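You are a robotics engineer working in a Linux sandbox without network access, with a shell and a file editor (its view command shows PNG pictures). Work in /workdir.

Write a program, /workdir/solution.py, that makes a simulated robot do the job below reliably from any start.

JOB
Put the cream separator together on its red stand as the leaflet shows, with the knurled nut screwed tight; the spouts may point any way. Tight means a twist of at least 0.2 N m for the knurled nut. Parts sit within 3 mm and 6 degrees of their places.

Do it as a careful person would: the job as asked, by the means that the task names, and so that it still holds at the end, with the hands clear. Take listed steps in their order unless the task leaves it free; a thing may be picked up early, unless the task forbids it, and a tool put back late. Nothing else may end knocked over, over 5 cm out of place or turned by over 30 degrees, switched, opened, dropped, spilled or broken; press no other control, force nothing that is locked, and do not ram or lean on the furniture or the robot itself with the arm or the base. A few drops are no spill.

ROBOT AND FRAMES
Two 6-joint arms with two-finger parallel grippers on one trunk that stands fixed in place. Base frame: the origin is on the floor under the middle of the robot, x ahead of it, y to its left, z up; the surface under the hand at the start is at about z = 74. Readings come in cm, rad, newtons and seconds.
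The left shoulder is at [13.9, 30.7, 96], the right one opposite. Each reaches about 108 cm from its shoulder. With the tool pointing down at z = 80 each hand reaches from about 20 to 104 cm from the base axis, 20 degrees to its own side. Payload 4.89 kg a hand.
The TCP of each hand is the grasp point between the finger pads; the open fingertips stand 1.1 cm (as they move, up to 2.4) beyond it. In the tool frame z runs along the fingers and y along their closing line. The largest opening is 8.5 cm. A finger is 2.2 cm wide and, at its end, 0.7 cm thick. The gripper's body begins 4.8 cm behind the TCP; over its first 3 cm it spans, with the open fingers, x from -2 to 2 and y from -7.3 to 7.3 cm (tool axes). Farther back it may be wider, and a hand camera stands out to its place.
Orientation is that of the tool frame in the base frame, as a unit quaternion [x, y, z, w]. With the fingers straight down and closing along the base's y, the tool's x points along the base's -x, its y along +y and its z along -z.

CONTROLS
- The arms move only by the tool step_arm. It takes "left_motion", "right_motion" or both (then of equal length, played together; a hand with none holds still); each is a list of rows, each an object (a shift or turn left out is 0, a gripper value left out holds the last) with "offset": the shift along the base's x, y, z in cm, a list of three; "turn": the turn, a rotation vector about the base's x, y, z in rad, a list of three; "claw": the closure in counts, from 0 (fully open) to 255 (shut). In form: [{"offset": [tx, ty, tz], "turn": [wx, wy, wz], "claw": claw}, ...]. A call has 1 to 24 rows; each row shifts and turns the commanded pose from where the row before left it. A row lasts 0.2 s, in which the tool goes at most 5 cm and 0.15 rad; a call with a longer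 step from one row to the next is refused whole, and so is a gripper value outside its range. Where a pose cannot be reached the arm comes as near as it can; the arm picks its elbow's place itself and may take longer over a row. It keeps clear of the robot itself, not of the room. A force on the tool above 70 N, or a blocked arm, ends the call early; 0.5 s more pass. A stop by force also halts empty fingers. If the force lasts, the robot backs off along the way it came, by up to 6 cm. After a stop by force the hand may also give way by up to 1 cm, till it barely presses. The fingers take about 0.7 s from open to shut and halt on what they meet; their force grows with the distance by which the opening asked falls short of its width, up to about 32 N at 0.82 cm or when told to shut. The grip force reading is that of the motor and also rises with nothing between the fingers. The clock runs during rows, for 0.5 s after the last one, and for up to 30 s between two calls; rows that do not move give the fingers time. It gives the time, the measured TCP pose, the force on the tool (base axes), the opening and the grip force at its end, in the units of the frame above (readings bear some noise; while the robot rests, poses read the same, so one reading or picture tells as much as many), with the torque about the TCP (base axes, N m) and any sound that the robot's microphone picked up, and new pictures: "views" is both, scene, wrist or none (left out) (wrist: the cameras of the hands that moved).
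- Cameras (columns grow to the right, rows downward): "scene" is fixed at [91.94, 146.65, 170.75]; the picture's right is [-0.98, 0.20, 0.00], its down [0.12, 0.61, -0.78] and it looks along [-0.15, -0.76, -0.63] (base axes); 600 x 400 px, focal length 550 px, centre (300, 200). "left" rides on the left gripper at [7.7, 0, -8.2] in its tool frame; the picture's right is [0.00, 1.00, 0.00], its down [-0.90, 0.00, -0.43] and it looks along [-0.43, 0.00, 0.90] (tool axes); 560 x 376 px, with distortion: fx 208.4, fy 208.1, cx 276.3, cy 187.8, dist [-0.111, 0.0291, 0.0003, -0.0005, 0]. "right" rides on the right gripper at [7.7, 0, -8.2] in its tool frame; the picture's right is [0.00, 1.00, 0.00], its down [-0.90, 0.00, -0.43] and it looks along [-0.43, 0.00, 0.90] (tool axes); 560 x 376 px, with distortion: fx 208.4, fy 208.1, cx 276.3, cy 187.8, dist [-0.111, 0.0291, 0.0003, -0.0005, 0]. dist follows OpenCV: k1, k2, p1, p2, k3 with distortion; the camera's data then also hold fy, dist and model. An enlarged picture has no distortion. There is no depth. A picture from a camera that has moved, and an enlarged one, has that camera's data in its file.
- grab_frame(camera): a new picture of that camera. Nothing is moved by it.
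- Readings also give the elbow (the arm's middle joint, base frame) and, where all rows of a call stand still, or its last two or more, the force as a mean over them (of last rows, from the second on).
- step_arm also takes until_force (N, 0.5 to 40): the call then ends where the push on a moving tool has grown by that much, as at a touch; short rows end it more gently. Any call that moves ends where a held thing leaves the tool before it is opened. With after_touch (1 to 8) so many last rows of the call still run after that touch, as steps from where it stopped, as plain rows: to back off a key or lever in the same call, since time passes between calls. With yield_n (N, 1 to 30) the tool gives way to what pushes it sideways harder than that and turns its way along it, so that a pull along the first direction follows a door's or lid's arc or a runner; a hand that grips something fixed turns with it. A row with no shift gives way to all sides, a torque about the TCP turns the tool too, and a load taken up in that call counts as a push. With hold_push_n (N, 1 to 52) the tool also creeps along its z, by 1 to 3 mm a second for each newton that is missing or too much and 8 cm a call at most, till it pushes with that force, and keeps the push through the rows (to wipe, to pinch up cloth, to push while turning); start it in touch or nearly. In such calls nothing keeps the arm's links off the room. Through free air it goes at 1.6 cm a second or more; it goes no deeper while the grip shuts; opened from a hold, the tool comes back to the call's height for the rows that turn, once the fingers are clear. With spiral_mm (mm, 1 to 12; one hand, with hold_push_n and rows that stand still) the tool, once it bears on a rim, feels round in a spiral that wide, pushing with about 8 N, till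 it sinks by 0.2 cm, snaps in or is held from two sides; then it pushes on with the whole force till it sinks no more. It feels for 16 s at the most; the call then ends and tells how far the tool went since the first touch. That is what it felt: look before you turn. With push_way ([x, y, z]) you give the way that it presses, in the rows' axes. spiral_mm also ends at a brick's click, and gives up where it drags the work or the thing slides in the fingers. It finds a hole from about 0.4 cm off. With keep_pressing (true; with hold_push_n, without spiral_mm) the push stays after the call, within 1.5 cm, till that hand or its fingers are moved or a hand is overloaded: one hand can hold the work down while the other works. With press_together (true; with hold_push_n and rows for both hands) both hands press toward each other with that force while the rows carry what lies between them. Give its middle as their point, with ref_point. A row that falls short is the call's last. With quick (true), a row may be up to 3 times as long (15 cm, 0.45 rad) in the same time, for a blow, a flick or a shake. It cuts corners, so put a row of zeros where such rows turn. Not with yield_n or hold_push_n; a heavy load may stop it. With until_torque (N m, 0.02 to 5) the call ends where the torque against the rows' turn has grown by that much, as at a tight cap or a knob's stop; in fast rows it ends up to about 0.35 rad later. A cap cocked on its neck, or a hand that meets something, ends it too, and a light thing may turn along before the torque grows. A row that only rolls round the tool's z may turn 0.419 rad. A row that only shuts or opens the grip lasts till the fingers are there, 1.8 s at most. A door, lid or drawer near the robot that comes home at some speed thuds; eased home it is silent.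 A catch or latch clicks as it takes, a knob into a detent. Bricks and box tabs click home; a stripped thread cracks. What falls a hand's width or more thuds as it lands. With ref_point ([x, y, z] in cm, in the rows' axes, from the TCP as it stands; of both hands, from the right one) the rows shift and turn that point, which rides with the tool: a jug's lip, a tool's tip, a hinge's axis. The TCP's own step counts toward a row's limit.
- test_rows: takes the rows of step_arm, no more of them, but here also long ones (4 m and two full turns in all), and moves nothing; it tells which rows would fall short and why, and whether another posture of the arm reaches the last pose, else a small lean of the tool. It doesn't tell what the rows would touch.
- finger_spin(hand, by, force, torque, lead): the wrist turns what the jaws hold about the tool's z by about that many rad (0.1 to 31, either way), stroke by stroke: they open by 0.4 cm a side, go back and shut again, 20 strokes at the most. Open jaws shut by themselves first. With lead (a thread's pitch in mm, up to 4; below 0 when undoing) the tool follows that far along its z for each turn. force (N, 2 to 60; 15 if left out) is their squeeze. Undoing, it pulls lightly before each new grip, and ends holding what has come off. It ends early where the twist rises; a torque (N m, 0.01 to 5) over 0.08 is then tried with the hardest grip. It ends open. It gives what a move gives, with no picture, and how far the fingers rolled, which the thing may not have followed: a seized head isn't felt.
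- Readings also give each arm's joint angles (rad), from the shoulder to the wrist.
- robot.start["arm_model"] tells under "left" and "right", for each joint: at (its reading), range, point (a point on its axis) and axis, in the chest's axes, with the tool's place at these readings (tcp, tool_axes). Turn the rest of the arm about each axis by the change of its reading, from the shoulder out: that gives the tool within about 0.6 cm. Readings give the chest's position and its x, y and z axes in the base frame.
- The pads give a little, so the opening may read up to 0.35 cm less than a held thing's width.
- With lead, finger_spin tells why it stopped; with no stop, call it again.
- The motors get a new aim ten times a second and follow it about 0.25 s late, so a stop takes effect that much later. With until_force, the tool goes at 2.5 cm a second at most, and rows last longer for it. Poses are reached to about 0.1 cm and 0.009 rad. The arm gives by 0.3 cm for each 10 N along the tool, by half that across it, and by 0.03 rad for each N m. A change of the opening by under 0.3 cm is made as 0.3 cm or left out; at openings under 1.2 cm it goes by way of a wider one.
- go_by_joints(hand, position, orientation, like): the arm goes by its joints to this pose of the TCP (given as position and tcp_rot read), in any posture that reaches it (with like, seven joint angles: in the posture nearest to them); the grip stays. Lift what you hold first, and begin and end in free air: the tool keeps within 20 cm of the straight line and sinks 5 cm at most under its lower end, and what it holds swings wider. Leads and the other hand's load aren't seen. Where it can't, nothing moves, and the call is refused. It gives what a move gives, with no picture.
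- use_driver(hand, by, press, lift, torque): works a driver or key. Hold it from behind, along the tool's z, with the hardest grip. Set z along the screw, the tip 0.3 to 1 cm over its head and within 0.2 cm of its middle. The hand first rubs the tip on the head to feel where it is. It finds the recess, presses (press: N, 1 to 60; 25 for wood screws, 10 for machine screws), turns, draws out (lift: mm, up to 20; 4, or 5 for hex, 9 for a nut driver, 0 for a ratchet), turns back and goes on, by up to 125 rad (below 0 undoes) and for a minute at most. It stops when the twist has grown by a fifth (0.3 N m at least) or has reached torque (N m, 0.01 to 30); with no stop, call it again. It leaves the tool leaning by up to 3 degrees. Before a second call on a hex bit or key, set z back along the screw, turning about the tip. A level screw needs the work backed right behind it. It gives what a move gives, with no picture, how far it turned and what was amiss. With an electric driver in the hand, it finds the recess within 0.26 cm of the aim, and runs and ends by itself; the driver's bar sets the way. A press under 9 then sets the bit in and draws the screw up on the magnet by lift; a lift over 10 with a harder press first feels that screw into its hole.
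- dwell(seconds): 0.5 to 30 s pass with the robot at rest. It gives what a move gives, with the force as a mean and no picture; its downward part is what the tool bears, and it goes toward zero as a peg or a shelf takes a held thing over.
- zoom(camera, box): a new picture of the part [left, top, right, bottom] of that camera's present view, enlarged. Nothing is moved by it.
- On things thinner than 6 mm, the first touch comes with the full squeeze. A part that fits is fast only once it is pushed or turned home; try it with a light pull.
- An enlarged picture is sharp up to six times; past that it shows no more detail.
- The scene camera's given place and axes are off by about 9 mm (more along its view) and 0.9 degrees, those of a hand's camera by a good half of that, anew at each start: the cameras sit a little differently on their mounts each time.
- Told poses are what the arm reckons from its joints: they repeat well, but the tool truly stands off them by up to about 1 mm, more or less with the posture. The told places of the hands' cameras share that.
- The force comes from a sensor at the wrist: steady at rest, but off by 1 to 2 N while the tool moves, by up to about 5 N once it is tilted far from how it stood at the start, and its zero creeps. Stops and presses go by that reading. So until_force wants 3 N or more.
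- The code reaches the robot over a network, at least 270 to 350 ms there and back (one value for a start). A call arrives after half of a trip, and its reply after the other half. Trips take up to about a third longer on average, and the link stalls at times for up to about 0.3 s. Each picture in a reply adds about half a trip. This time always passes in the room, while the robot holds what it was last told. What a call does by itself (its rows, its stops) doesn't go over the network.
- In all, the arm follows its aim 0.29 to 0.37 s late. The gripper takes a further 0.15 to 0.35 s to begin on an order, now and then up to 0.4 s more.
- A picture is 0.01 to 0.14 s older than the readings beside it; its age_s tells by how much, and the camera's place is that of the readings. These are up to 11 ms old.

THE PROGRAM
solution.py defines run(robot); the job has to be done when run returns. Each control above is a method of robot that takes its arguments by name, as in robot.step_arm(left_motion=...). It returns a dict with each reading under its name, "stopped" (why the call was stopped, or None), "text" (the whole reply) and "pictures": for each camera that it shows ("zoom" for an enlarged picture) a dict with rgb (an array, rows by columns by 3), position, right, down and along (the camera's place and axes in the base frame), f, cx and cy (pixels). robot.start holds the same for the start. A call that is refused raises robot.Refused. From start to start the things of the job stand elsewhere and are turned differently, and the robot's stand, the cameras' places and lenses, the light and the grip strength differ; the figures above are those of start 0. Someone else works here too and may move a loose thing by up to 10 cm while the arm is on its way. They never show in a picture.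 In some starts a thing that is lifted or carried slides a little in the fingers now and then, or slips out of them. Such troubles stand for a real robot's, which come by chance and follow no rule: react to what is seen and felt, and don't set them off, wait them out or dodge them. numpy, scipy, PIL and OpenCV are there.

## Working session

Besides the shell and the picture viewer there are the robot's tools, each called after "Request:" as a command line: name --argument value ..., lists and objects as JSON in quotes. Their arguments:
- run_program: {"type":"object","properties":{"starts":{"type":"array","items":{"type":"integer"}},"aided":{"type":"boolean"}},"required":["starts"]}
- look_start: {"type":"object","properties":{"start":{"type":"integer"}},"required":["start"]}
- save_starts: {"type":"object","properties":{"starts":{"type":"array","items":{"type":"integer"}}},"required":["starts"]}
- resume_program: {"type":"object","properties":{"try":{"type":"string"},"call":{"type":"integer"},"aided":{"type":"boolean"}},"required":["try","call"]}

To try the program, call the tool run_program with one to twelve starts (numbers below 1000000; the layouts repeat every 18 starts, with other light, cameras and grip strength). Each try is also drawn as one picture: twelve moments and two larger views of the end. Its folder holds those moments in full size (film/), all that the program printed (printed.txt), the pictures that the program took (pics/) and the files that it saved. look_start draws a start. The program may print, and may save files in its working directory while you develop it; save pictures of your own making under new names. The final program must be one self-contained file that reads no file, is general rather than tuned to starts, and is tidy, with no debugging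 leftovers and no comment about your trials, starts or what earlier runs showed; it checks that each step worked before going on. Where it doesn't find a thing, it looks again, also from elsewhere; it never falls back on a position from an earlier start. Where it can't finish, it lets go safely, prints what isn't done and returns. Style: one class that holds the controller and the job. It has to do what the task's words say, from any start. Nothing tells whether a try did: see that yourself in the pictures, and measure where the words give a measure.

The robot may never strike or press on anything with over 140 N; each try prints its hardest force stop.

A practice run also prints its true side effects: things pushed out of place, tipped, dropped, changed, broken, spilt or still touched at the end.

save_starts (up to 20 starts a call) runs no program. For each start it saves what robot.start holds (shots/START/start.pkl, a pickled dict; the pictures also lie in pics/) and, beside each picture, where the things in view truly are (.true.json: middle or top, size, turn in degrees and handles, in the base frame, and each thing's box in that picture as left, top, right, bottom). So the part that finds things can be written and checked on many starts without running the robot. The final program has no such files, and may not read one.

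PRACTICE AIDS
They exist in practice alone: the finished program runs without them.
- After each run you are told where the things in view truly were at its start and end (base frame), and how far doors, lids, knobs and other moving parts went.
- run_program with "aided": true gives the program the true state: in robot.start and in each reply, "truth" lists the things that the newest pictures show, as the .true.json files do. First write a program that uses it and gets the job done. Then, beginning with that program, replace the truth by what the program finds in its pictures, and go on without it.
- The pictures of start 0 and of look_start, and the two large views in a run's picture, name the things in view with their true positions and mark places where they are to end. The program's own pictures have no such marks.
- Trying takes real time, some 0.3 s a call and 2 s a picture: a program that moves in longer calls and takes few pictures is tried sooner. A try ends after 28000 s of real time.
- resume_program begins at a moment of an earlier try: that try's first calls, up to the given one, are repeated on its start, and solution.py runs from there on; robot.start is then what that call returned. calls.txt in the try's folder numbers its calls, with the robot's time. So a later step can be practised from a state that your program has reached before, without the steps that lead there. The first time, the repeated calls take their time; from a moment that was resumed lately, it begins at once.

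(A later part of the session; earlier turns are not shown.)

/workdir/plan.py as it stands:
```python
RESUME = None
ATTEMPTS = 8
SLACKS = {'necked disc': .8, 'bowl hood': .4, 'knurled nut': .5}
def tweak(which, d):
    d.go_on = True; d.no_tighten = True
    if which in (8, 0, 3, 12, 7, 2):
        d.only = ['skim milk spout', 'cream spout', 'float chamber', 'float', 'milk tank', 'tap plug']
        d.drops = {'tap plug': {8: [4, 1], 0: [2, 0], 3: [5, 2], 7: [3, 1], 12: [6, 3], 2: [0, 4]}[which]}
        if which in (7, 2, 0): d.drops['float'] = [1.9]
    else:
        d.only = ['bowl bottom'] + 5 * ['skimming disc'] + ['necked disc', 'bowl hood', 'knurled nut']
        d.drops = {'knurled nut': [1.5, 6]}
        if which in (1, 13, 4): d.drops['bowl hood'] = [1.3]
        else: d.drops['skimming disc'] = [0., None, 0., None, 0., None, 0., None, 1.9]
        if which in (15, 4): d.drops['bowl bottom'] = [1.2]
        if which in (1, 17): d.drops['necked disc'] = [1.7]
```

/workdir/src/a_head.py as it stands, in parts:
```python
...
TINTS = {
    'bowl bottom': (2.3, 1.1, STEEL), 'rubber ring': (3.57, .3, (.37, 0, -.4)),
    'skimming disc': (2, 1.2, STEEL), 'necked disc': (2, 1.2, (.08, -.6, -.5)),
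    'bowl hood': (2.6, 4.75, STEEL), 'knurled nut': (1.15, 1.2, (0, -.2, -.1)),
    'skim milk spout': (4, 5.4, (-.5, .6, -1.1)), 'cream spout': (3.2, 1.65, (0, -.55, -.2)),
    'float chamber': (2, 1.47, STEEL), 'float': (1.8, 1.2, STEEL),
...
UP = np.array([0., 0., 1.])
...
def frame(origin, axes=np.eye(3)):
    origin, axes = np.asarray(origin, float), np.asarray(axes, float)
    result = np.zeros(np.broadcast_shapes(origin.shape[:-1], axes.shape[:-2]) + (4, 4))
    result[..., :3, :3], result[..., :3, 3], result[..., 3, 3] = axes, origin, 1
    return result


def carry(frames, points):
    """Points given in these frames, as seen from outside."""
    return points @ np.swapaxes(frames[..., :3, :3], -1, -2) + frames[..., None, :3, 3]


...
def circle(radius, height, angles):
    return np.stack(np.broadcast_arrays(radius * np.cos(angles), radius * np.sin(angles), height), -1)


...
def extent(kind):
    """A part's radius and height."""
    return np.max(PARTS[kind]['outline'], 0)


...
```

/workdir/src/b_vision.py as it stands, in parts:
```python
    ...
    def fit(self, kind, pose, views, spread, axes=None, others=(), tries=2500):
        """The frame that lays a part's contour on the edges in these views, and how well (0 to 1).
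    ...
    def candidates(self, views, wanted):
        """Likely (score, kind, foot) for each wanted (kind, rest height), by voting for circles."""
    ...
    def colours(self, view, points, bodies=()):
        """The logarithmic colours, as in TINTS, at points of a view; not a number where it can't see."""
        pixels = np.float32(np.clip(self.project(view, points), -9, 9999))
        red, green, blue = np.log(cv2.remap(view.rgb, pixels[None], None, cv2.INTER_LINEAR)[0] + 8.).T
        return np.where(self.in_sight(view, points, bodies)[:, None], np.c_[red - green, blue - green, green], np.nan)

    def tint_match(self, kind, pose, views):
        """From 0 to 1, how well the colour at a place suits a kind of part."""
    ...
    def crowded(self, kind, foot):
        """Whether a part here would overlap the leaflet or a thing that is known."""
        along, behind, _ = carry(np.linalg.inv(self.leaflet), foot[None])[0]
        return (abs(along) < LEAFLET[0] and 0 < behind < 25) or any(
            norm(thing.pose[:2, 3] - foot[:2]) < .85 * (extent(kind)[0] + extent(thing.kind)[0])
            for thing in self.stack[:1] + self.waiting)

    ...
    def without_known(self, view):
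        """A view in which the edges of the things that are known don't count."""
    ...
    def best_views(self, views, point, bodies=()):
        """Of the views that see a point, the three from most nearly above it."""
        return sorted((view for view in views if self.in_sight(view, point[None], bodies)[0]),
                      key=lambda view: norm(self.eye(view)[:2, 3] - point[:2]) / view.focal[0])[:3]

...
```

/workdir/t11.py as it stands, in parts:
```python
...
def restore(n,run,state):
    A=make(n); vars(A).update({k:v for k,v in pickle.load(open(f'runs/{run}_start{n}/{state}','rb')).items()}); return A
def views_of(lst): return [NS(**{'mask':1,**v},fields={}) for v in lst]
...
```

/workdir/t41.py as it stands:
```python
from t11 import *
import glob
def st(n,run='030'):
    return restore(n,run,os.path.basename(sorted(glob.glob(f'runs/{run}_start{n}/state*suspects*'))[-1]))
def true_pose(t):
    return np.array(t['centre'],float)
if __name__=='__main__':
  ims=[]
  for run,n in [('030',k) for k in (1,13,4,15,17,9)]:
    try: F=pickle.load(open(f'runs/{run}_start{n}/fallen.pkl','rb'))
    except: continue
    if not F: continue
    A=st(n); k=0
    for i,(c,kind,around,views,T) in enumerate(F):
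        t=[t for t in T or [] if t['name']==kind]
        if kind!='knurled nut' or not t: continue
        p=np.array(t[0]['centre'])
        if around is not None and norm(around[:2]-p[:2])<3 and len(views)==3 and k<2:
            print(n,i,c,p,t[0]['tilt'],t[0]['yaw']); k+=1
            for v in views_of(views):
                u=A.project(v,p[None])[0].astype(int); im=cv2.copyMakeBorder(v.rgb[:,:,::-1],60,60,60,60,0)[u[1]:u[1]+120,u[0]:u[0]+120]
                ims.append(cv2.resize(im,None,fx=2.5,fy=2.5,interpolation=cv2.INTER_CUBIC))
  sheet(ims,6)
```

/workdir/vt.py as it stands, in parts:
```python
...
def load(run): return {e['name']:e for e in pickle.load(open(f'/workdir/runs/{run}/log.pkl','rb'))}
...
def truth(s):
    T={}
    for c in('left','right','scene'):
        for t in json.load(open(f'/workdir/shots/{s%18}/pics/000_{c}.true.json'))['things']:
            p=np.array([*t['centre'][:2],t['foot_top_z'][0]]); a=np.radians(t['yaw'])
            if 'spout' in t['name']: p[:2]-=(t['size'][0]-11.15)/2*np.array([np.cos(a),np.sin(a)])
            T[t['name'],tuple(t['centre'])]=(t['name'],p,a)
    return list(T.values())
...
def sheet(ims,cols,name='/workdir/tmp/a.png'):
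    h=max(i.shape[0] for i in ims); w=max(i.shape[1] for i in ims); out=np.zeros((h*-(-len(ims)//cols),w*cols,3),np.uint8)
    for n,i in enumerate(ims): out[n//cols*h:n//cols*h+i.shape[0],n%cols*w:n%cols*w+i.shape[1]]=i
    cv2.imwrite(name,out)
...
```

```bash
cd /workdir && sed -n 321,620p src/d_job.py
```

```text
        """How high the held part is over its goal."""
        return (self.tool() @ self.held.grip)[2, 3] - self.held.goal[2, 3]

    def hover(self, height):
        """Brings the held part exactly over its goal, this high."""
        for _ in range(4):
            miss = (self.held.goal - self.tool() @ self.held.grip)[:3, 3] + height * UP
            if norm(miss * (1, 1, .2)) > .04:
                self.play(self.rows_by(miss, 1))
        self.check_hold()

    def enter_tube(self):
        """Lines the held plug's foot up with the tank's tube, both seen in one picture, and pushes it in."""
        plug = self.held
        self.hover(6.3)
        view = self.close_view('tube', plug.goal)
        foot, quality = self.fit('plug foot', self.tool() @ plug.grip, [view], (.12, .12, 0, 0, 0, 0))
        if quality > .2:
            plug.grip = np.linalg.inv(self.tool()) @ foot
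        tube, quality = self.fit('tube', plug.goal, [view], (.2, .2, 0, 0, 0, 0), others=[(plug.kind, foot)])
        if quality > .4:
            plug.goal = tube
        self.hover(2.2)
        self.lower(self.height_left() + .5, 12, 2.7)
        if self.height_left() > 1.55:
            self.play([{}] * 4, hold_push_n=12, spiral_mm=3, push_way=[0, 0, -1])
        self.measure_held()
        return self.height_left() < 1.55

    def set_down(self):
        """Lowers the held part from over its goal. Tells whether it gets there."""
        kind, seat = self.held.kind, self.held.goal
        if kind == 'tap plug' and self.over_stand(seat):
            return self.enter_tube()
        short = self.release_height(kind, seat)
        touched = self.lower(self.height_left() - short + (0 if short else .5), 5)
        return not touched or self.height_left() < max(short + SLACK, 1.1 if kind == 'knurled nut' else .5)

    def release_height(self, kind, seat):
        """How high over its seat a part is let go, where the hand can't follow it all the way down."""
        if kind == 'skimming disc':
            stem = self.stack[1].pose[2, 3] + extent('bowl bottom')[1]
            return max(.45, stem - 4.5 - (self.tool()[2, 3] - (self.tool() @ self.held.grip)[2, 3]) - seat[2, 3])
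        return PARTS[kind].get('drop', 0)

    def seat(self):
        """Carries the held part over its goal, lowers it there and lets go."""
        thing = self.held
        if not thing.direct:
            self.lay_down()
            raise RuntimeError('the %s was laid down, to take it in a better grip' % thing.kind)
        kind, seat, over = thing.kind, thing.goal, self.clear_of(thing.goal)
        self.travel(frame(over) @ self.plan_seating(TURNS))
        for nudge in ((0, 0), (0, 0), (.12, 0), (-.06, .1), (-.06, -.1), (.2, .15), (-.2, .15), (0, -.25)):
            self.measure_held()
            goal = frame(over + (*nudge, 0)) @ self.plan_seating(np.zeros(1))
            for _ in range(2):
                if norm((self.tool() @ thing.grip - goal @ thing.grip)[:2, 2:] @ [[0, 5], [1, 1]]).max() > .04:
                    self.play(self.rows_to(goal, pace=.4))
            if self.set_down():
                break
            self.play(self.rows_by(over - UP * self.height_left(), 2))
            self.check_hold()
        else:
            raise RuntimeError('the %s does not go down onto its seat' % kind)
        thing.pose = self.tool() @ thing.grip @ frame(-UP * self.release_height(kind, seat))
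        top = max(self.top_at(seat), thing.pose[2, 3] + extent(kind)[1])
        if is_wide(kind):     # a pad that has sunk into the thin wall would drag it along in a wide opening
            self.play([{'claw': self.counts(self.gap() + .45)}, {}])
        self.release(thing.hold[4], UP * max(5, top + 5.4 - self.tool()[2, 3]))

    def lay_down(self):
        """Sets the held part down in free space. If it is left to tip onto its foot, it has to be found anew."""
        thing = self.held
        place, stands = self.plan_laying()
        tool = place @ np.linalg.inv(thing.grip)
        self.travel(frame(4 * UP) @ tool)
        self.lower(4, 5)
        thing.pose, self.lost_at[thing.kind] = self.tool() @ thing.grip, place[:3, 3]
        self.release(thing.hold[4], 4 * (UP - tool[:3, 2]))
        if not stands:
            self.waiting.append(thing)

    def put_back(self):
        """Sets the held part down at its goal, where it goes on waiting."""
        thing = self.held
        self.seat()
        self.waiting.append(thing)

    def inspect(self, thing, lifted=0.):
        """Measures a part on the stand and tells whether it sits in its place, or so much higher."""
        kind, others = thing.kind, self.bodies()[1:2]
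        expected = frame(self.seat_of(kind)[:3, 3] + UP * lifted, upright(thing.pose))
        for again in (True,) if kind == 'rubber ring' else (False, True):
            if again:
                self.aim_at(expected[:3, 3] + UP * extent(kind)[1], 13)
            view = self.close_view(kind, expected)
            thing.pose, quality = self.fit(kind, expected, [view], (.12, .12, .15, .02, .02, 0), others=others)
            if again and quality < .6:
                pose, better = self.fit(kind, expected @ frame(UP), [view], (.5, .5, 1.5, .12, .12, 0),
                                        others=others, tries=9000)
                if better > quality + .1:
                    thing.pose, quality = pose, better
            miss = thing.pose[:3, 3] - expected[:3, 3]
            if (quality > (.35 if again else .6) and max(norm(miss[:2]), abs(miss[2])) < SLACK and
                    thing.pose[2, 2] > np.cos(.07) and (kind != 'rubber ring' or self.shows_rubber(view, expected))):
                return True
        return False

    def shows_rubber(self, view, pose):
        """Whether the ring's red shows all round this place, whose steel has edges much like the ring's."""
        points = carry(pose, circle(*TINTS['rubber ring'][:2], np.arange(36) * np.pi / 18))
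        redness = self.colours(view, points, self.bodies()[1:2])[:, 0]
        return np.sum(redness > .5) > .85 * np.isfinite(redness).sum()

    def add(self, kind):
        """Fits the next part, trying again when it has been moved, is lost or sits badly."""
        thing, askew = None, 0
        for _ in range(ATTEMPTS):
            try:
                if self.held and self.held is not thing:
                    self.put_back()
                if askew == 2 and is_wide(kind) and kind != 'skim milk spout':
                    askew += 1
                    self.mend_below(thing)
                if self.held is None:
                    if not any(thing is other for other in self.waiting):
                        thing = self.search(kind)
                    self.take(thing, self.seat_of(kind))
                self.seat()
                if kind == 'tap plug':
                    self.press_home(thing)
                if kind == 'tap plug' or self.inspect(thing, .85 if kind == 'knurled nut' else 0):
                    self.stack.append(thing)
                    self.empty_places, self.unreached = [], []
                    return
                self.waiting.append(thing)
                askew += 1
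                print('Trying again: the %s does not sit well' % kind)
            except (RuntimeError, self.robot.Refused) as trouble:
                print('Trying again:', trouble)
        raise LookupError('the %s could not be fitted' % kind)

    def mend_below(self, thing):
        """Sets a part that keeps sitting askew aside, and fits the part that bears it anew if that is off."""
        self.take(thing, self.homes.get(thing.kind, thing.pose))
        self.put_back()
        index = [other.kind for other in self.stack].index(PARTS[thing.kind]['onto'])
        if not self.inspect(self.stack[index]):
            self.stack, upper = self.stack[:index], self.stack[index:]
            for other in upper:
                self.waiting.append(other)
                self.add(other.kind)

    def press_home(self, plug):
        """Presses the plug home with the shut fingertips, after setting it upright if it leans.

        It is never lifted again, for it would take the tank along.
        """
        seat, height = self.seat_of(plug.kind), extent(plug.kind)[1]
        for attempt in range(4):
            top = carry(plug.pose, height * UP[None])[0]
            over = frame(top + 5 * UP) @ turned(TURNS) @ frame(np.zeros(3), DOWN)
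            yaws = self.poses_of(np.concatenate([self.tool()[None], over]), self.hand)[:, 3]
            room = self.clearance(frame(-5 * UP) @ over, self.hand, 4)
            over = over[np.argmin(self.strain(room) + np.abs(yaws[1:] - yaws[0]))]
            lean = (seat[:3, 3] - top) * (1, 1, 0)
            if attempt and norm(lean) > .25:
                self.travel(over, gap=4)
                self.play(self.rows_by(-4.7 * UP, 1), until_force=8)
                self.play([{'claw': 255}])
                self.play(self.rows_by(lean, .1))
                self.release(4, 5 * UP)
                over = frame(lean) @ over
            self.travel(over, gap=0)
            self.lower(5 - fingertip(0) + top[2] - seat[2, 3] - height + 1.8, 38, 4)
            self.play(self.rows_by(5 * UP, 1.5))
            if self.inspect(plug):
                return
        raise LookupError('the plug does not sit upright in the tank')

    # ------------------------------------------------------------------ the nut

    def hold_hood(self, turning):
        """The other hand takes the hood from the side and presses it down, so that the bowl can't turn."""
        hood = frame(next(thing for thing in self.stack if thing.kind == 'bowl hood').pose[:3, 3])
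        grips, tilts = self.grips(0, 1, 3.7, 7.2, (1, 1.1, 1.15, 1.2, 1.25, 1.3, 1.35))
        tools = (hood @ turned(np.arange(72) * np.pi / 36)[None] @ grips[:, None]).reshape(-1, 4, 4)
        back = frame([0, 0, -7])
        room = np.minimum(self.clearance(tools, self.helper, 8.5, near=self.stack),
                          self.clearance(tools @ back, self.helper, 8.5, near=self.stack))
        balls, radii, _, _ = self.arm(tools, self.helper, 7.2)
        sweep, sizes, _, _ = self.arm(turning, self.hand, 4.2)
        apart = norm(balls[:, :15, None, None] - sweep[:, :11]) - radii[:15, None, None] - sizes[:11]
        costs = self.strain(room) + 25 * (apart.min((1, 3)) < .9).mean(1) + 3 * np.repeat(tilts, 72)
        if costs.min() > 900:
            raise LookupError('the other hand can not reach the hood')
        goal = tools[np.argmin(costs)]
        self.travel(goal @ back, self.helper, 8.5)
        if self.play(self.rows_by(goal[:3, 3] - self.tool(self.helper)[:3, 3], 1), self.helper, until_force=10):
            if norm(goal[:3, 3] - self.tool(self.helper)[:3, 3]) > 1:
                raise RuntimeError('the other hand met something on its way to the hood')
        self.play([{'claw': 255}], self.helper)
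        if abs(self.gap(self.helper) - 7.1) > .5:
            raise RuntimeError('the other hand did not close on the hood')
        self.play(self.rows_by(-.8 * UP, .2), self.helper)

    def roll_rows(self, angle, step):
        count = max(1, int(np.ceil(abs(angle) / step)))
        return [{'turn': (self.tool()[:3, 2] * angle / count).tolist()} for _ in range(count)]

    def screw_down(self, nut, tools):
        """Turns the nut stroke by stroke till it takes the twist asked for. Tells whether it does."""
        poses = self.poses_of(tools, self.hand)
        order = np.argsort(poses[:, 3])
        free = np.r_[False, self.clearance(tools[order], self.hand, 4.2, near=self.stack + [nut]) > .8, False]
        first, last = max(np.flatnonzero(np.diff(free)).reshape(-1, 2), key=np.ptp, default=(0, 0))
        if last - first < 4:
            raise RuntimeError('there is no room to turn the nut')
        begin, stroke = tools[order[last - 1]], poses[order[last - 1], 3] - poses[order[first], 3]
        self.travel(frame(5 * UP) @ begin, gap=4.4)
        self.play(self.rows_by(begin[:3, 3] + .1 * UP - self.tool()[:3, 3], 1.5), until_force=8)
        snug = False
        for count in range(int(80 / stroke) + 2):
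            idle = self.state[self.hand + '_torque'][2]
            self.play([{'claw': 255}])
            if abs(self.gap() - 2.95) > .4:
                raise RuntimeError('the fingers did not close on the nut')
            if count == 0:
                self.play(self.rows_by(-.2 * UP, .1))
            if snug and self.twist_home(min(stroke, 1.8), idle):
                return True
            yaw = self.poses_of(self.tool()[None], self.hand)[0, 3]
            snug = bool(self.play(self.roll_rows(yaw - poses[order[first], 3], .3), until_torque=.15))
            yaw = self.poses_of(self.tool()[None], self.hand)[0, 3]
            self.play([{'claw': self.counts(4.2)}] + self.roll_rows(yaw - poses[order[last - 1], 3], .41))
        return False

    def twist_home(self, angle, idle):
        """Turns on in small steps, by this angle at most, till the wrist at rest bears the twist asked for."""
        for _ in range(int(angle / .12)):
            self.play(self.roll_rows(.12, .06))
            if self.state[self.hand + '_torque'][2] - idle > TIGHT:
                return True
        return False

    def tighten(self):
        """Screws the nut tight while the other hand keeps the bowl from turning."""
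        nut = self.stack.pop()
        grip = self.grips(0, .35, 1.2, 2.95, (0,))[0][0]
        turning = self.seat_of(nut.kind) @ turned(np.arange(48) * np.pi / 24) @ grip
        for _ in range(3):
            tight = False
            try:
                self.hold_hood(turning)
                tight = self.screw_down(nut, turning)
            except RuntimeError as trouble:
                print('Trying again:', trouble)
            self.release(5, 6 * UP)
            if norm(self.tool(self.helper)[:2, 3] - nut.pose[:2, 3]) < 8:
                self.release(8.5, -8 * self.tool(self.helper)[:3, 2], self.helper)
            if self.inspect(nut) and tight:
                self.stack.append(nut)
                self.park(self.helper)
                return
        raise LookupError('the nut could not be screwed tight')

    # ------------------------------------------------------------------ the job

    def stand_back(self):
        """Puts down what is still held, where it was taken, and takes both hands clear."""
        if self.held:
            self.held.goal = self.held.pose
            with suppress(LookupError, RuntimeError, self.robot.Refused):
                self.seat()
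        with suppress(RuntimeError, self.robot.Refused):
            if self.held:
                self.lower(self.tool()[2, 3] - self.table, 5)
                self.release(self.held.hold[4], 10 * UP)
        for hand in (self.hand, self.helper):
            with suppress(RuntimeError, self.robot.Refused):
                self.park(hand)

    def run(self):
        try:
            self.survey()
            for kind in ORDER:
                self.add(kind)
                if kind == 'knurled nut':
                    self.tighten()
            print('The separator is put together.')
        except (LookupError, RuntimeError, self.robot.Refused) as trouble:
            print('Not finished: %s. Not fitted: %s.' % (trouble, ', '.join(ORDER[max(len(self.stack) - 1, 0):])))
        self.stand_back()


def run(robot):
    Assembler(robot).run()
```

```bash
cd /workdir && cat t46.py; cat dev.py | head -150; grep -n -i "tank" runs/030_start8/log.txt | head -30
```

```text
from t41 import *
A=restore(8,'030','state119_suspects.pkl'); S=pickle.load(open('runs/030_start8/seen.pkl','rb')); print(A.lost_at,[len(s) for s in S])
V_=views_of(S[-8]+S[-6]); sheet([v.rgb[:,:,::-1] for v in V_],3)
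for s in S[-8:-5]:
    V_=views_of(s); c=A.candidates([A.without_known(v) for v in V_],[('milk tank',0)]); print([(round(a,2),f[:2].round(1)) for a,_,f in c[:2]])
    P=frame([93,65,74]); near=A.best_views(V_,P[:3,3]+UP*7.95); print(len(near))
    if near: P,q=A.fit('milk tank',P,near,(.15,.15,0,0,0,0),tries=30); print(q,A.tint_match('milk tank',P,near), A.crowded('milk tank',P[:3,3]))


# ===== development wrapper (not part of the final program) =====
import pickle, time, traceback, os
np.set_printoptions(precision=2, suppress=True, linewidth=200)
exec(open('/workdir/plan.py').read())
LOG = open('log.txt', 'w')
class Counted:
    def __init__(s, robot): s.r = robot; s.start = robot.start; s.Refused = robot.Refused; s.n = 0; s.truth = None
    def __getattr__(s, name):
        def call(**k):
            s.n += 1; r = getattr(s.r, name)(**k)
            if r.get('truth'): s.truth = r['truth']
            return r
        return call
class Dev(Assembler):
    ranking = quiet = False; bestq = 0; drops = {}; fallen = []; go_on = False
    def say(s, *a): print(f"{s.robot.n:3d} {s.state['time_s']:5.0f}", *a, file=LOG, flush=True)
    def true(s, kind, p):
        kind = {'plug foot': 'tap plug', 'tube': 'milk tank'}.get(kind, kind); T = [t for t in s.robot.truth or [] if t['name'] == kind]
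        if not T: return ''
        t = min(T, key=lambda t: np.hypot(t['centre'][0] - p[0], t['centre'][1] - p[1]) + abs(t['foot_top_z'][0] - p[2]))
        a = np.radians(t['yaw']); c = np.array(t['centre'][:2]) - ((t['size'][0] - 11.15) / 2 * np.array([np.cos(a), np.sin(a)]) if 'spout' in kind else 0)
        return f"TRUE {c} {t['foot_top_z']} tilt {t['tilt']} yaw {t['yaw']}"
    def view_of(s, picture, camera):
        v = super().view_of(picture, camera); v.n = s.robot.n; return v
    def fit(s, kind, pose, views, spread, axes=None, others=(), tries=2500):
        P, q = super().fit(kind, pose, views, spread, axes, others, tries)
        if s.quiet: s.bestq = max(s.bestq, q)
        elif tries > 100:
            d = P[:3, 3] - pose[:3, 3]
            s.say('   fit', kind, f'q{q:.2f}', P[:3, 3], 'd', d, 'tilt', np.degrees(swing(P[:3, 2])[:2]).round(1), s.true(kind, P[:3, 3]))
            s.fits.append(dict(n=s.robot.n, kind=kind, pose=pose, P=P, q=q, spread=spread, axes=axes, others=others, cal=s.mount_error, tool=s.tool(), gap=s.gap(),
                               views=[{k: v for k, v in vars(w).items() if k != 'fields'} for w in views]))
            v = views[0]; im = v.rgb[:, :, ::-1].copy()
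            for u in s.project(v, carry(P, s.contour(kind, P, v, others)[0])): cv2.circle(im, (int(round(u[0])), int(round(u[1]))), 1, (0, 255, 0), -1)
            cv2.imwrite(f"f{s.robot.n:03d}_{kind.replace(' ', '')[:9]}.png", im)
        return P, q
    def play(s, rows, hand=None, **o):
        h = hand or s.hand; r = super().play(rows, hand, **o)
        if r or o or (rows and 'claw' in rows[0] and len(rows) == 1):
            s.say('   play', h[0], len(rows), *[f'{k[6:]}={v}' for k, v in o.items()], s.tool(h)[:3, 3], 'F', *s.state[h + '_wrist_force'], 'T', *s.state[h + '_torque'], 'gap', s.gap(h), '| STOP ' + r[11:55] if r else '')
        for line in s.state.get('text', '').split('\n') if rows else []:
            if 'sound' in line.lower() or 'heard' in line.lower() or 'short' in line.lower(): s.say('   text', line[:200])
        return r
    def recognise(s, views, fallen=False):
        n = len(s.waiting); super().recognise(views, fallen)
        s.say('recognise', '|'.join(f'{t.kind[:8]} {t.pose[0,3]:.1f},{t.pose[1,3]:.1f}' for t in s.waiting[n:]), 'MISSING', s.missing())
        s.seen.append([{k: v for k, v in vars(w).items() if k != 'fields'} for w in views])
    def calibrate(s, views):
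        r = super().calibrate(views); s.say('calibrate', r, s.stack[0].pose[:3, 3], s.mount_error * [1, 1, 1, 57, 57, 57]); return r
    def with_heading(s, kind, pose, views):
        P = super().with_heading(kind, pose, views)
        if 'pipe' in PARTS[kind] or 'ring' in kind: s.say('   heading', kind, round(np.degrees(np.arctan2(P[1, 0], P[0, 0]))), s.true(kind, P[:3, 3])[-9:])
        return P
    def shows_rubber(s, view, pose):
        s.say('   redness', s.colours(view, carry(pose, circle(3.57, .3, np.arange(12) * np.pi / 6)), s.bodies()[1:2])[:, 0], 'steel', s.colours(view, carry(pose, circle(2.6, .6, np.arange(6) * np.pi / 3)), s.bodies()[1:2])[:, 0])
        return super().shows_rubber(view, pose)
    def find_leaflet(s, views):
        r = super().find_leaflet(views); s.say('leaflet', round(r, 2), s.leaflet[:2, 3], np.degrees(np.arctan2(*s.leaflet[1::-1, 0])).round(1)); return r
    def plan_grip(s, thing):
        s.save('grip') if thing.pose[2, 2] < .9 else 0
        g, d = super().plan_grip(thing); s.say('  grip', thing.kind, s.poses_of((thing.pose @ g)[None], s.hand)[0], 'direct', d, 'part tilt %.0f' % np.degrees(tilt_of(thing.pose))); return g, d
    def plan_laying(s):
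        s.save('lay'); p, st = super().plan_laying(); s.say('LAY', s.held.kind, p[:3, 3], 'lean %.0f' % np.degrees(tilt_of(p)), st, 'low %.1f' % (lowest(s.held.kind, p) - s.table), s.poses_of((p @ np.linalg.inv(s.held.grip))[None], s.hand)[0]); return p, st
    def suspects(s, kind, views):
        s.save('suspects'); s.fallen.append((s.robot.n, kind, None, [{k: v for k, v in vars(w).items() if k != 'fields'} for w in views], s.robot.truth)); s.ranking = True
        s.tiles = []; t = time.process_time(); r = super().suspects(kind, views); s.ranking = False
        s.say('SUSPECTS', kind, 'cpu %.0f' % (time.process_time() - t), *[f'#{i}:{l:.2f}@{p[0]:.0f},{p[1]:.0f}' for i, (l, p) in sorted(enumerate(s.tiles), key=lambda e: -e[1][0])[:6]], s.true(kind, r[0])); return r
    def lower(s, d, f, slow=1.3):
        r = super().lower(d, f, slow)
        if s.held: s.say('  lowered', r, 'foot over table %.2f' % ((s.tool() @ s.held.grip)[2, 3] - s.table), 'seat %.2f' % (s.held.goal[2, 3] - s.table))
        return r
    def hover(s, h): super().hover(h); s.say('  hover', h, (s.tool() @ s.held.grip - s.held.goal)[:3, 3], s.tool()[:3, 3])
    def drag(s, sp, p): s.say('  DRAG', sp.pose[:3, 3], s.poses_of(p[None], s.hand)[0], s.pipe_pinch(sp, sp.pose)[1]); super().drag(sp, p); s.say('  dragged', sp.pose[:3, 3])
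    def swing_pipe(s, sp): s.say('  SWING'); s.save('swing'); super().swing_pipe(sp); s.say('  swung', sp.pose[:3, 3], round(np.degrees(np.arctan2(*sp.pose[1::-1, 0]))))
    def plan_sweep(s, sp, pts):
        w = super().plan_sweep(sp, pts); s.say('  sweep', None if w is None else (s.room_without(sp, w, 1.8), w[0, :3, 2], w[-1, :3, 2])); return w
    def inspect(s, thing, lifted=0.):
        r = super().inspect(thing, lifted); s.say('  inspect', thing.kind, r, 'miss', thing.pose[:3, 3] - s.seat_of(thing.kind)[:3, 3]); return r
    def save(s, name):
        pickle.dump({k: v for k, v in vars(s).items() if k not in ('robot', 'state', 'sections', 'fits', 'seen', 'first_looks') and not callable(v)}, open(f'state{s.robot.n + s.base:03d}_{name}.pkl', 'wb'))
    def fit_fallen(s, kind, around, reach, views):
        s.quiet = True; P, q = super().fit_fallen(kind, around, reach, views); s.quiet = False
        if s.ranking: s.tiles.append((s.likeness(kind, P, q, views), middle_of(kind, P))); return P, q
        s.save('fallen'); s.fallen.append((s.robot.n, kind, around, [{k: v for k, v in vars(w).items() if k not in ('fields', 'mask')} for w in views], s.robot.truth))
        s.say('FALLEN', kind, around[:2], reach, middle_of(kind, P), 'low %.2f tilt %.0f q %.2f like %.2f' % (lowest(kind, P), np.degrees(tilt_of(P)), q, s.likeness(kind, P, q, views)), s.true(kind, P[:3, 3]))
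        return P, q
    def seat(s):
        t = s.held; k = t.kind; rng = np.random.default_rng(s.robot.n)
        if t.direct and s.drops.get(k) and k not in s.dropped and s.over_stand(t.goal):
            spec = s.drops[k].pop(0)
            if not s.drops[k] or s.drops[k][0] is None: s.dropped.add(k); s.drops[k] = s.drops[k][1:]
            if isinstance(spec, int):
                rows = s.rows_along(s.route(frame(s.clear_of(t.goal)) @ s.plan_seating(TURNS), s.hand, s.gap()), .7)[:spec + 3]; rows[min(spec, len(rows) - 1)]['claw'] = s.counts(t.hold[3] + .9)
                s.play(rows); s.play(s.rows_by(2 * UP, 1)); s.play([{'claw': 255}]); s.say('DROP', k, spec, s.tool()[:3, 3]); s.check_hold()
            elif spec:
                for i in range(3000):
                    p = t.pose[:3, 3] + (t.goal - t.pose)[:3, 3] * rng.uniform(0, .5) + rng.normal(size=3) * (4 + i / 200); p[2] = s.table + rng.uniform(.5, 3.5 + i / 400)
                    axes = spin(UP * rng.uniform(0, 6.28)) @ spin([0, spec * rng.choice([-1, 1]), 0]) @ DOWN @ t.grip[:3, :3]
                    part = frame(p) @ laid(k, axes); tool = part @ np.linalg.inv(t.grip)
                    if carry(np.linalg.inv(s.leaflet), p[None])[0, 1] > -30 and min(s.clearance(tool[None], s.hand, t.hold[4], carry(part, s.hull(k))[None], [t], 0)[0], s.clearance((frame(4 * (UP - tool[:3, 2])) @ tool)[None], s.hand, t.hold[4])[0]) > 1: break
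                else: s.say('NO TOPPLE'); return super().seat()
                s.travel(tool); s.play([{'claw': s.counts(t.hold[4])}, {}] + s.rows_by(4 * (UP - tool[:3, 2]), 2.5)); s.play([{'claw': 255}]); s.say('TOPPLE', k, spec, p); s.check_hold()
        return super().seat()
    def add(s, kind):
        if s.skip: s.skip -= 1; return
        global SLACK
        if s.only is not None:
            if kind not in s.only: return
            s.only.remove(kind)
        s.dropped = set(); s.say('ADD', kind); s.save(kind.replace(' ', '')); SLACK = SLACKS.get(kind, .22)
        try: super().add(kind)
        except LookupError as e:
            if not s.go_on: raise
            s.say('GIVEUP', e); s.lost_at.clear(); s.empty_places.clear(); s.held = None; s.gone.append(kind); s.waiting = [t for t in s.waiting if t.kind != kind or s.at_rest(kind, t.pose)]
    def tighten(s):
        if s.stack[-1].kind != 'knurled nut' or s.no_tighten: return
        s.say('TIGHTEN'); s.save('tighten'); super().tighten()
    def missing(s):
        kinds = list(FULL)
        for k in [t.kind for t in s.stack[1:] + s.waiting] + s.gone:
            if k in kinds: kinds.remove(k)
        return kinds
    def survey(s):
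        if not RESUME: return super().survey()
        vars(s).update({k: v for k, v in pickle.load(open(RESUME, 'rb')).items() if k not in ('skip', 'no_tighten', 'base', 'only')})
        s.skip = len(s.stack) - 1; s.base = int(os.path.basename(RESUME)[5:8]); s.no_tighten = 'tighten' not in RESUME and 'knurled nut' in [t.kind for t in s.stack]
FULL = list(ORDER)
_print = print
def run(robot):
    global print
    which = None
    for n in map(int, os.listdir('/workdir/shots')):
        if np.allclose(pickle.load(open(f'/workdir/shots/{n}/start.pkl', 'rb'))['pictures']['scene']['position'], robot.start['pictures'].get('scene', {}).get('position', 0), atol=.02): which = n
    d = Dev(Counted(robot)); d.fits = []; d.seen = []; d.skip = 0; d.base = 0; d.no_tighten = False; d.only = None; d.gone = []
    tweak(which, d)
    def both(*a, **k):
        _print(*a, **k)
        if 'file' not in k: d.say('PRINT', *a)
    print = both
    try: d.run()
    except Exception: d.say(traceback.format_exc())
    d.save('end'); d.say('END')
    pickle.dump([(t, [{k: v for k, v in vars(w).items() if k != 'fields'} for w in ws]) for t, ws in d.first_looks], open('first.pkl', 'wb')); pickle.dump(d.fallen, open('fallen.pkl', 'wb')); pickle.dump(d.fits, open('fits.pkl', 'wb')); pickle.dump(d.seen, open('seen.pkl', 'wb'))
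    _print(' ' * 1500)
56: 87   174 ADD milk tank
57: 87   174   grip milk tank [85.4  60.47 81.83  2.09 -0.17 -0.  ] direct True part tilt 0
58: 89   178    fit milk tank q0.72 [93.32 65.05 73.99] d [ 0.11  0.08 -0.  ] tilt [ 0. -0.] TRUE [93.3 65.1] [74.0, 81.9] tilt 0 yaw -138.0
61: 93   186 PRINT Trying again: the milk tank slipped from the fingers
63: 98   192 recognise  MISSING ['milk tank']
64:101   196 recognise  MISSING ['milk tank']
65:104   200 recognise  MISSING ['milk tank']
66:119   223 SUSPECTS milk tank cpu 28 #6:0.37@108,52 #0:0.24@115,50 #4:0.21@115,49 #8:0.11@117,56 #1:0.11@119,49 #13:0.10@112,52 TRUE [93. 65.] [74.0, 81.9] tilt 0 yaw -137.0
67:128   262 FALLEN milk tank [108.   51.7] 3.2 [107.37  48.68  80.33] low 73.99 tilt 33 q 0.14 like 0.09 TRUE [93. 65.] [74.0, 81.9] tilt 0 yaw -137.0
68:137   274 FALLEN milk tank [114.86  50.34] 3.2 [116.62  49.33  81.19] low 75.00 tilt 30 q 0.24 like 0.16 TRUE [93. 65.] [74.0, 81.9] tilt 0 yaw -137.0
69:146   286 FALLEN milk tank [117.41  55.64] 3.2 [120.55  54.05  81.38] low 75.09 tilt 32 q 0.29 like 0.19 TRUE [93. 65.] [74.0, 81.9] tilt 0 yaw -137.0
70:155   298 FALLEN milk tank [118.53  49.32] 3.2 [121.49  50.1   81.19] low 75.00 tilt 30 q 0.25 like 0.16 TRUE [93. 65.] [74.0, 81.9] tilt 0 yaw -137.0
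71:158   307 recognise  MISSING ['milk tank']
72:161   311 recognise  MISSING ['milk tank']
73:164   316 recognise  MISSING ['milk tank']
74:167   320 recognise  MISSING ['milk tank']
76:170   324   grip milk tank [92.95 55.91 81.83 -0.    0.17  0.  ] direct True part tilt 0
77:172   328    fit milk tank q0.77 [92.99 64.99 73.96] d [ 0.05  0.08 -0.04] tilt [-0.  0.] TRUE [93. 65.] [74.0, 81.9] tilt 0 yaw -137.0
80:178   342    fit milk tank q0.88 [69.46 32.64 97.97] d [-0.22 -0.28 -0.12] tilt [-0.2  0.3] TRUE [69.4 32.6] [98.0, 106.0] tilt 0 yaw -136.0
83:184   354    fit milk tank q0.91 [69.64 32.82 95.  ] d [-0.09 -0.03 -0.07] tilt [0.3 0.1] TRUE [69.6 32.8] [95.1, 103.0] tilt 0 yaw -137.0
84:184   354   inspect milk tank True miss [-0.09 -0.03 -0.07]
```

```bash
cd /workdir && cat t41.py && cat > t47.py <<'E'
from t41 import *
A=restore(8,'030','state119_suspects.pkl'); S=pickle.load(open('runs/030_start8/seen.pkl','rb')); print(A.lost_at,[len(s) for s in S])
V_=views_of(S[2]+S[3][-2:]); sheet([v.rgb[:,:,::-1] for v in V_],3)
for s in S[1:4]:
    V_=views_of(s); c=A.candidates([A.without_known(v) for v in V_],[('milk tank',0)]); print([(round(a,2),f[:2].round(1)) for a,_,f in c[:2]])
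    P=frame([93,65,74]); near=A.best_views(V_,P[:3,3]+UP*7.95); print(len(near))
    if near: P,q=A.fit('milk tank',P,near,(.15,.15,0,0,0,0),tries=30); print(q,A.tint_match('milk tank',P,near), A.crowded('milk tank',P[:3,3]))
E
python3 t47.py; sed -n 56,66p runs/030_start8/log.txt
```

```text
from t11 import *
import glob
def st(n,run='030'):
    return restore(n,run,os.path.basename(sorted(glob.glob(f'runs/{run}_start{n}/state*suspects*'))[-1]))
def true_pose(t):
    return np.array(t['centre'],float)
if __name__=='__main__':
  ims=[]
  for run,n in [('030',k) for k in (1,13,4,15,17,9)]:
    try: F=pickle.load(open(f'runs/{run}_start{n}/fallen.pkl','rb'))
    except: continue
    if not F: continue
    A=st(n); k=0
    for i,(c,kind,around,views,T) in enumerate(F):
        t=[t for t in T or [] if t['name']==kind]
        if kind!='knurled nut' or not t: continue
        p=np.array(t[0]['centre'])
        if around is not None and norm(around[:2]-p[:2])<3 and len(views)==3 and k<2:
            print(n,i,c,p,t[0]['tilt'],t[0]['yaw']); k+=1
            for v in views_of(views):
                u=A.project(v,p[None])[0].astype(int); im=cv2.copyMakeBorder(v.rgb[:,:,::-1],60,60,60,60,0)[u[1]:u[1]+120,u[0]:u[0]+120]
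                ims.append(cv2.resize(im,None,fx=2.5,fy=2.5,interpolation=cv2.INTER_CUBIC))
  sheet(ims,6)
{'milk tank': array([93.31, 65.07, 77.01])} [10, 2, 4, 4, 2, 4, 4, 4, 4, 2, 2, 2, 4, 4]
[(0.64, array([93. , 64.9])), (0.42, array([ 94.7, -12.3]))]
2
0.786266523524236 0.10963771184921486 False
[(0.72, array([93. , 64.9])), (0.41, array([ 94.9, -12.2]))]
3
0.7951708352158 0.1653580325471331 False
[(0.71, array([93. , 64.9])), (0.29, array([91.1, 64.8]))]
3
0.7843582867975597 0.19489706046294256 False
 87   174 ADD milk tank
 87   174   grip milk tank [85.4  60.47 81.83  2.09 -0.17 -0.  ] direct True part tilt 0
 89   178    fit milk tank q0.72 [93.32 65.05 73.99] d [ 0.11  0.08 -0.  ] tilt [ 0. -0.] TRUE [93.3 65.1] [74.0, 81.9] tilt 0 yaw -138.0
 91   183    play l 5 force=8 [85.54 60.5  81.77] F 0.2 0.5 0.4 T -0.07 0.04 0.02 gap 2.43 
 92   184    play l 1 [85.52 60.49 81.82] F 0.4 0.9 1.8 T -0.15 0.01 0.0 gap 0.32 
 93   186 PRINT Trying again: the milk tank slipped from the fingers
 94   187    play l 15 [85.51 60.55 85.02] F -0.5 0.2 0.1 T -0.02 -0.06 -0.01 gap 0.0 | STOP row 1 (left hand): the held thing left the t
 98   192 recognise  MISSING ['milk tank']
101   196 recognise  MISSING ['milk tank']
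104   200 recognise  MISSING ['milk tank']
119   223 SUSPECTS milk tank cpu 28 #6:0.37@108,52 #0:0.24@115,50 #4:0.21@115,49 #8:0.11@117,56 #1:0.11@119,49 #13:0.10@112,52 TRUE [93. 65.] [74.0, 81.9] tilt 0 yaw -137.0
```

View /workdir/tmp/a.png

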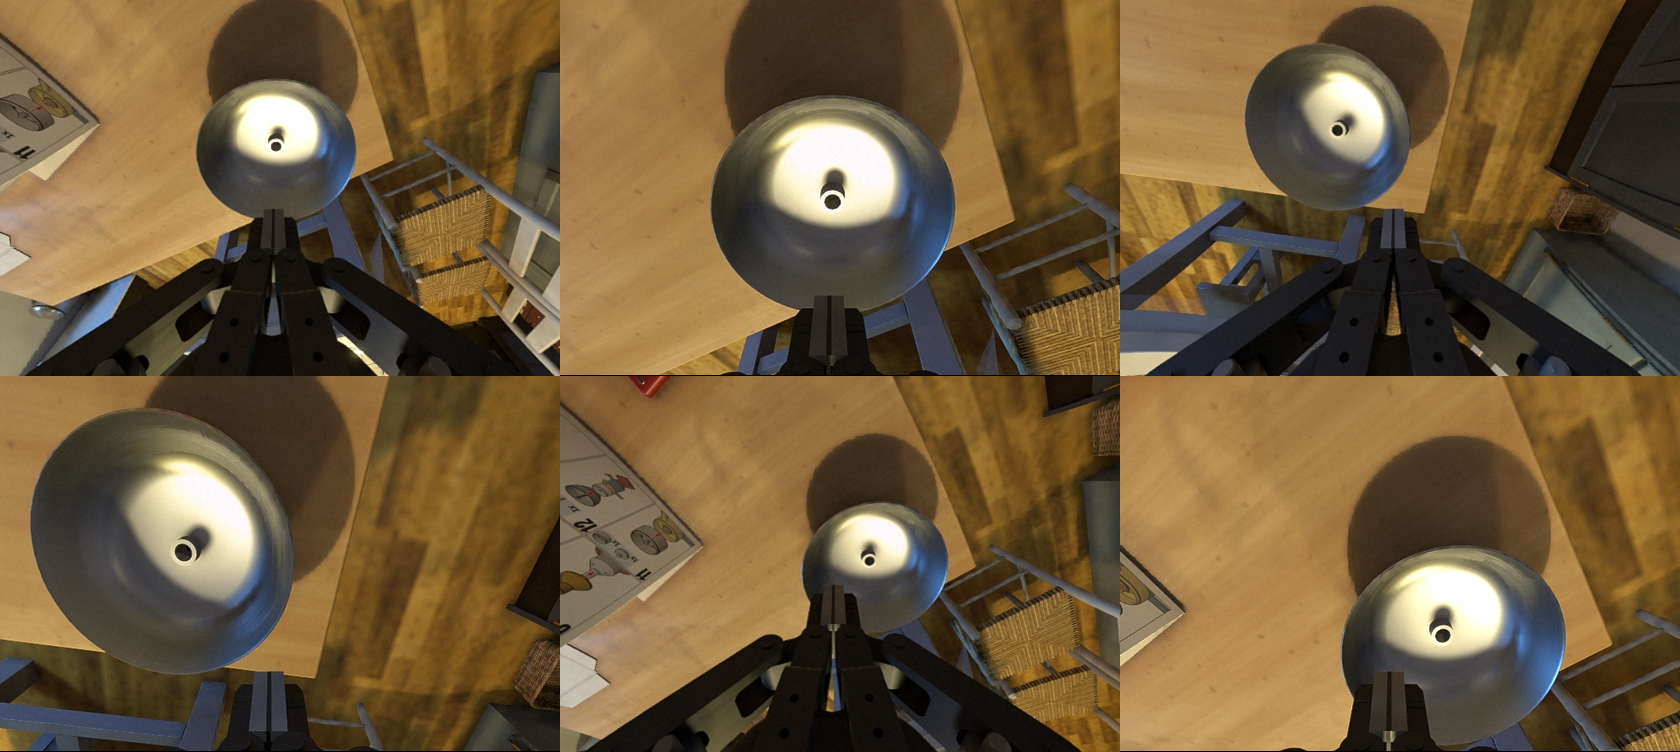

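```bash
cd /workdir && cat t11.py | head -40 && cat vt.py | head -60 && cat > t48.py <<'E'
from t41 import *
A=restore(8,'030','state119_suspects.pkl'); S=pickle.load(open('runs/030_start8/seen.pkl','rb'))
ang=np.arange(24)*np.pi/12
for s in S[1:4]:
    V_=views_of(s); P=frame([93,65,74])
    for v in V_:
        o=[]
        for r,h in ((4,1),(6.5,2.5),(8.3,5.5)):
            own=A.colours(v,carry(P,circle(r,h,ang)),[('milk tank',P)]); g=A.colours(v,np.r_[93,65,74]+circle(11.2,0,ang),[('milk tank',P)])
            o.append((np.nanmedian(own,0)-np.nanmedian(g,0)).round(2))
        print(*o)
E
python3 t48.py
```

```text
from vt import *
import os,warnings; warnings.simplefilter("ignore")
np.set_printoptions(precision=2,suppress=True,linewidth=200)
def restore(n,run,state):
    A=make(n); vars(A).update({k:v for k,v in pickle.load(open(f'runs/{run}_start{n}/{state}','rb')).items()}); return A
def views_of(lst): return [NS(**{'mask':1,**v},fields={}) for v in lst]
if __name__=='__main__':
  import glob
  for n in (0,1,5,8):
    A=restore(n,'010',os.path.basename(sorted(glob.glob(f'runs/010_start{n}/state*'))[0])); S=pickle.load(open(f'runs/010_start{n}/seen.pkl','rb')); V_=views_of(S[0])
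    print('start',n,len(V_))
    for kind,p,a in truth(n):
        foot=np.array(p,float)
        near=sorted((v for v in V_ if A.in_sight(v,foot[None]+UP*extent(kind)[1])[0]),key=lambda v:norm(A.eye(v)[:2,3]-foot[:2])/v.focal[0])[:3]
        pose,q=A.fit(kind,frame(foot),near,(.3,.3,0,0,0,0),tries=60)
        r,h,t=TINTS[kind]; ang=np.arange(24)*np.pi/12; around=np.r_[pose[:2,3],74]+circle(extent(kind)[0]+2,0,ang)
        f=[np.nanmedian(A.colours(v,carry(pose,circle(r,h,ang)),[(kind,pose)]),0)-np.nanmedian(A.colours(v,around,[(kind,pose)]),0) for v in near]
        print(f'  {kind:16s} q{q:.2f} tint {A.tint_match(kind,pose,near):.2f}',np.nanmean(f,0),t,len(near))
import sys,pickle,json,time,importlib,numpy as np,cv2
from types import SimpleNamespace as NS
src=''.join(open('/workdir/src/'+f).read() for f in sorted(__import__('os').listdir('/workdir/src')) if f.endswith('.py'))
if open('/workdir/sep.py').read()!=src: open('/workdir/sep.py','w').write(src)
import sep; from sep import *
def load(run): return {e['name']:e for e in pickle.load(open(f'/workdir/runs/{run}/log.pkl','rb'))}
def make(s):
    st=pickle.load(open(f'/workdir/shots/{s%18}/start.pkl','rb')); A=Assembler(NS(start=st))
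    if s%18 in(3,4,7): A.hand,A.helper='right','left'
    return A
def truth(s):
    T={}
    for c in('left','right','scene'):
        for t in json.load(open(f'/workdir/shots/{s%18}/pics/000_{c}.true.json'))['things']:
            p=np.array([*t['centre'][:2],t['foot_top_z'][0]]); a=np.radians(t['yaw'])
            if 'spout' in t['name']: p[:2]-=(t['size'][0]-11.15)/2*np.array([np.cos(a),np.sin(a)])
            T[t['name'],tuple(t['centre'])]=(t['name'],p,a)
    return list(T.values())
def V(A,e): A.state=e['st']; return A.view_of(e['pic'],e['hand'])
def overlay(A,v,bodies,sc=1.5):
    im=cv2.resize(v.rgb[:,:,::-1].copy(),None,fx=sc,fy=sc,interpolation=cv2.INTER_CUBIC)
    for i,(k,P) in enumerate(bodies):
        pts,_=A.contour(k,P,v,bodies[:i]+bodies[i+1:])
        for u in A.project(v,carry(P,pts)): cv2.circle(im,tuple(np.round((u+.5)*sc-.5).astype(int).tolist()),1,(0,255,0),-1)
    return im
def sheet(ims,cols,name='/workdir/tmp/a.png'):
    h=max(i.shape[0] for i in ims); w=max(i.shape[1] for i in ims); out=np.zeros((h*-(-len(ims)//cols),w*cols,3),np.uint8)
    for n,i in enumerate(ims): out[n//cols*h:n//cols*h+i.shape[0],n%cols*w:n%cols*w+i.shape[1]]=i
    cv2.imwrite(name,out)
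np.set_printoptions(precision=2,suppress=True,linewidth=170)
[-0.25  0.33  1.39] [-0.22  0.38  0.48] [-0.2   0.27  0.18]
[-0.22  0.36  1.39] [-0.21  0.39  0.39] [-0.22  0.25  0.16]
[-0.25  0.33  1.39] [-0.22  0.38  0.48] [-0.2   0.27  0.18]
[-0.22  0.36  1.39] [-0.21  0.39  0.39] [-0.22  0.25  0.16]
[-0.21  0.3   1.19] [-0.21  0.4   0.46] [-0.2   0.28  0.24]
[-0.21  0.28  1.2 ] [-0.21  0.37  0.44] [-0.2   0.25  0.22]
[-0.21  0.3   1.19] [-0.21  0.4   0.46] [-0.2   0.28  0.24]
[-0.21  0.28  1.2 ] [-0.21  0.37  0.44] [-0.2   0.25  0.22]
[-0.21  0.28  1.15] [-0.22  0.38  0.43] [-0.2   0.25  0.13]
[-0.21  0.33  1.14] [-0.22  0.38  0.27] [-0.21  0.26  0.1 ]
```

```bash
cd /workdir && cat > t49.py <<'E'
from t11 import *
import glob
ang=np.arange(24)*np.pi/12
for run,n in [('030',k) for k in (0,1,2,3,4,7,8,9,12,13,15,17)]:
    A=restore(n,run,os.path.basename(sorted(glob.glob(f'runs/{run}_start{n}/state*'))[0])); S=pickle.load(open(f'runs/{run}_start{n}/seen.pkl','rb')); V_=views_of(S[0])
    out=[]
    for kind,p,a in truth(n):
        if kind not in ('milk tank','float chamber','float','bowl bottom','knurled nut'): continue
        foot=np.array(p,float); near=A.best_views(V_,foot+UP*extent(kind)[1])
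        if not near: continue
        pose,q=A.fit(kind,frame(foot),near,(.3,.3,0,0,0,0),tries=60)
        for r,h in [TINTS[kind][:2]]+[(8.3,5.5)]*(kind=='milk tank'):
            around=np.r_[pose[:2,3],74]+circle(extent(kind)[0]+2,0,ang)
            f=[np.nanmedian(A.colours(v,carry(pose,circle(r,h,ang)),[(kind,pose)]),0)-np.nanmedian(A.colours(v,around,[(kind,pose)]),0) for v in near]
            out.append((kind,r,f'{kind[-6:]} {np.nanmean(f,0)}'))
    print(n,*[o[2] for o in sorted(out)])
E
python3 t49.py
```

```text
0 bottom [-0.22  0.35  0.18] float [-0.22  0.39  0.11] hamber [-0.18  0.24  0.4 ] ed nut [-0.04 -0.23 -0.34] k tank [-0.21  0.35  0.38] k tank [-0.22  0.47 -0.28]
1 bottom [-0.22  0.35  0.11] float [-0.23  0.38  0.18] hamber [-0.18  0.26  0.31] ed nut [ 0.01 -0.33 -0.45] k tank [-0.22  0.33  0.56] k tank [-0.24  0.49 -0.2 ]
2 bottom [-0.22  0.35  0.08] float [-0.23  0.41  0.13] hamber [-0.17  0.25  0.28] ed nut [-0.02 -0.19 -0.12] k tank [-0.2   0.28  0.7 ] k tank [-0.23  0.48 -0.14]
3 bottom [-0.22  0.43 -0.1 ] float [-0.24  0.41 -0.05] hamber [-0.17  0.21  0.54] ed nut [ 0.01 -0.37 -0.47] k tank [-0.21  0.34  0.15] k tank [-0.26  0.54 -0.41]
4 bottom [-0.22  0.36 -0.1 ] float [-0.23  0.4  -0.09] hamber [-0.18  0.27  0.3 ] ed nut [ 0.01 -0.34 -0.5 ] k tank [-0.2   0.29  0.58] k tank [-0.28  0.58 -0.24]
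7 bottom [-0.22  0.41 -0.16] float [-0.23  0.43 -0.05] hamber [-0.17  0.22  0.48] ed nut [ 0.02 -0.35 -0.56] k tank [-0.22  0.34  0.48] k tank [-0.27  0.54 -0.13]
8 bottom [-0.22  0.38  0.03] float [-0.24  0.42  0.09] hamber [-0.17  0.24  0.33] ed nut [-0.02 -0.25 -0.25] k tank [-0.2   0.31  0.71] k tank [-0.22  0.45 -0.35]
9 bottom [-0.22  0.37  0.14] float [-0.23  0.4   0.07] hamber [-0.18  0.26  0.37] ed nut [ 0.06 -0.38 -0.38] k tank [-0.22  0.34  0.58] k tank [-0.21  0.39 -0.15]
12 bottom [-0.21  0.36  0.1 ] float [-0.22  0.39  0.12] hamber [-0.17  0.27  0.28] ed nut [ 0.02 -0.4  -0.14] k tank [-0.2   0.31  0.62] k tank [-0.22  0.48 -0.1 ]
13 bottom [-0.23  0.39  0.13] float [-0.22  0.4   0.15] hamber [-0.17  0.26  0.28] ed nut [ 0.02 -0.32 -0.41] k tank [-0.2   0.33  0.72] k tank [-0.23  0.5  -0.14]
15 bottom [-0.22  0.36 -0.07] float [-0.25  0.42 -0.04] hamber [-0.17  0.23  0.51] ed nut [-0.02 -0.25 -0.18] k tank [-0.2   0.27  0.75] k tank [-0.24  0.49 -0.31]
17 bottom [-0.22  0.37  0.17] float [-0.23  0.4   0.14] hamber [-0.17  0.28  0.23] ed nut [-0.02 -0.16 -0.16] k tank [-0.2   0.31  0.68] k tank [-0.22  0.46 -0.2 ]
```

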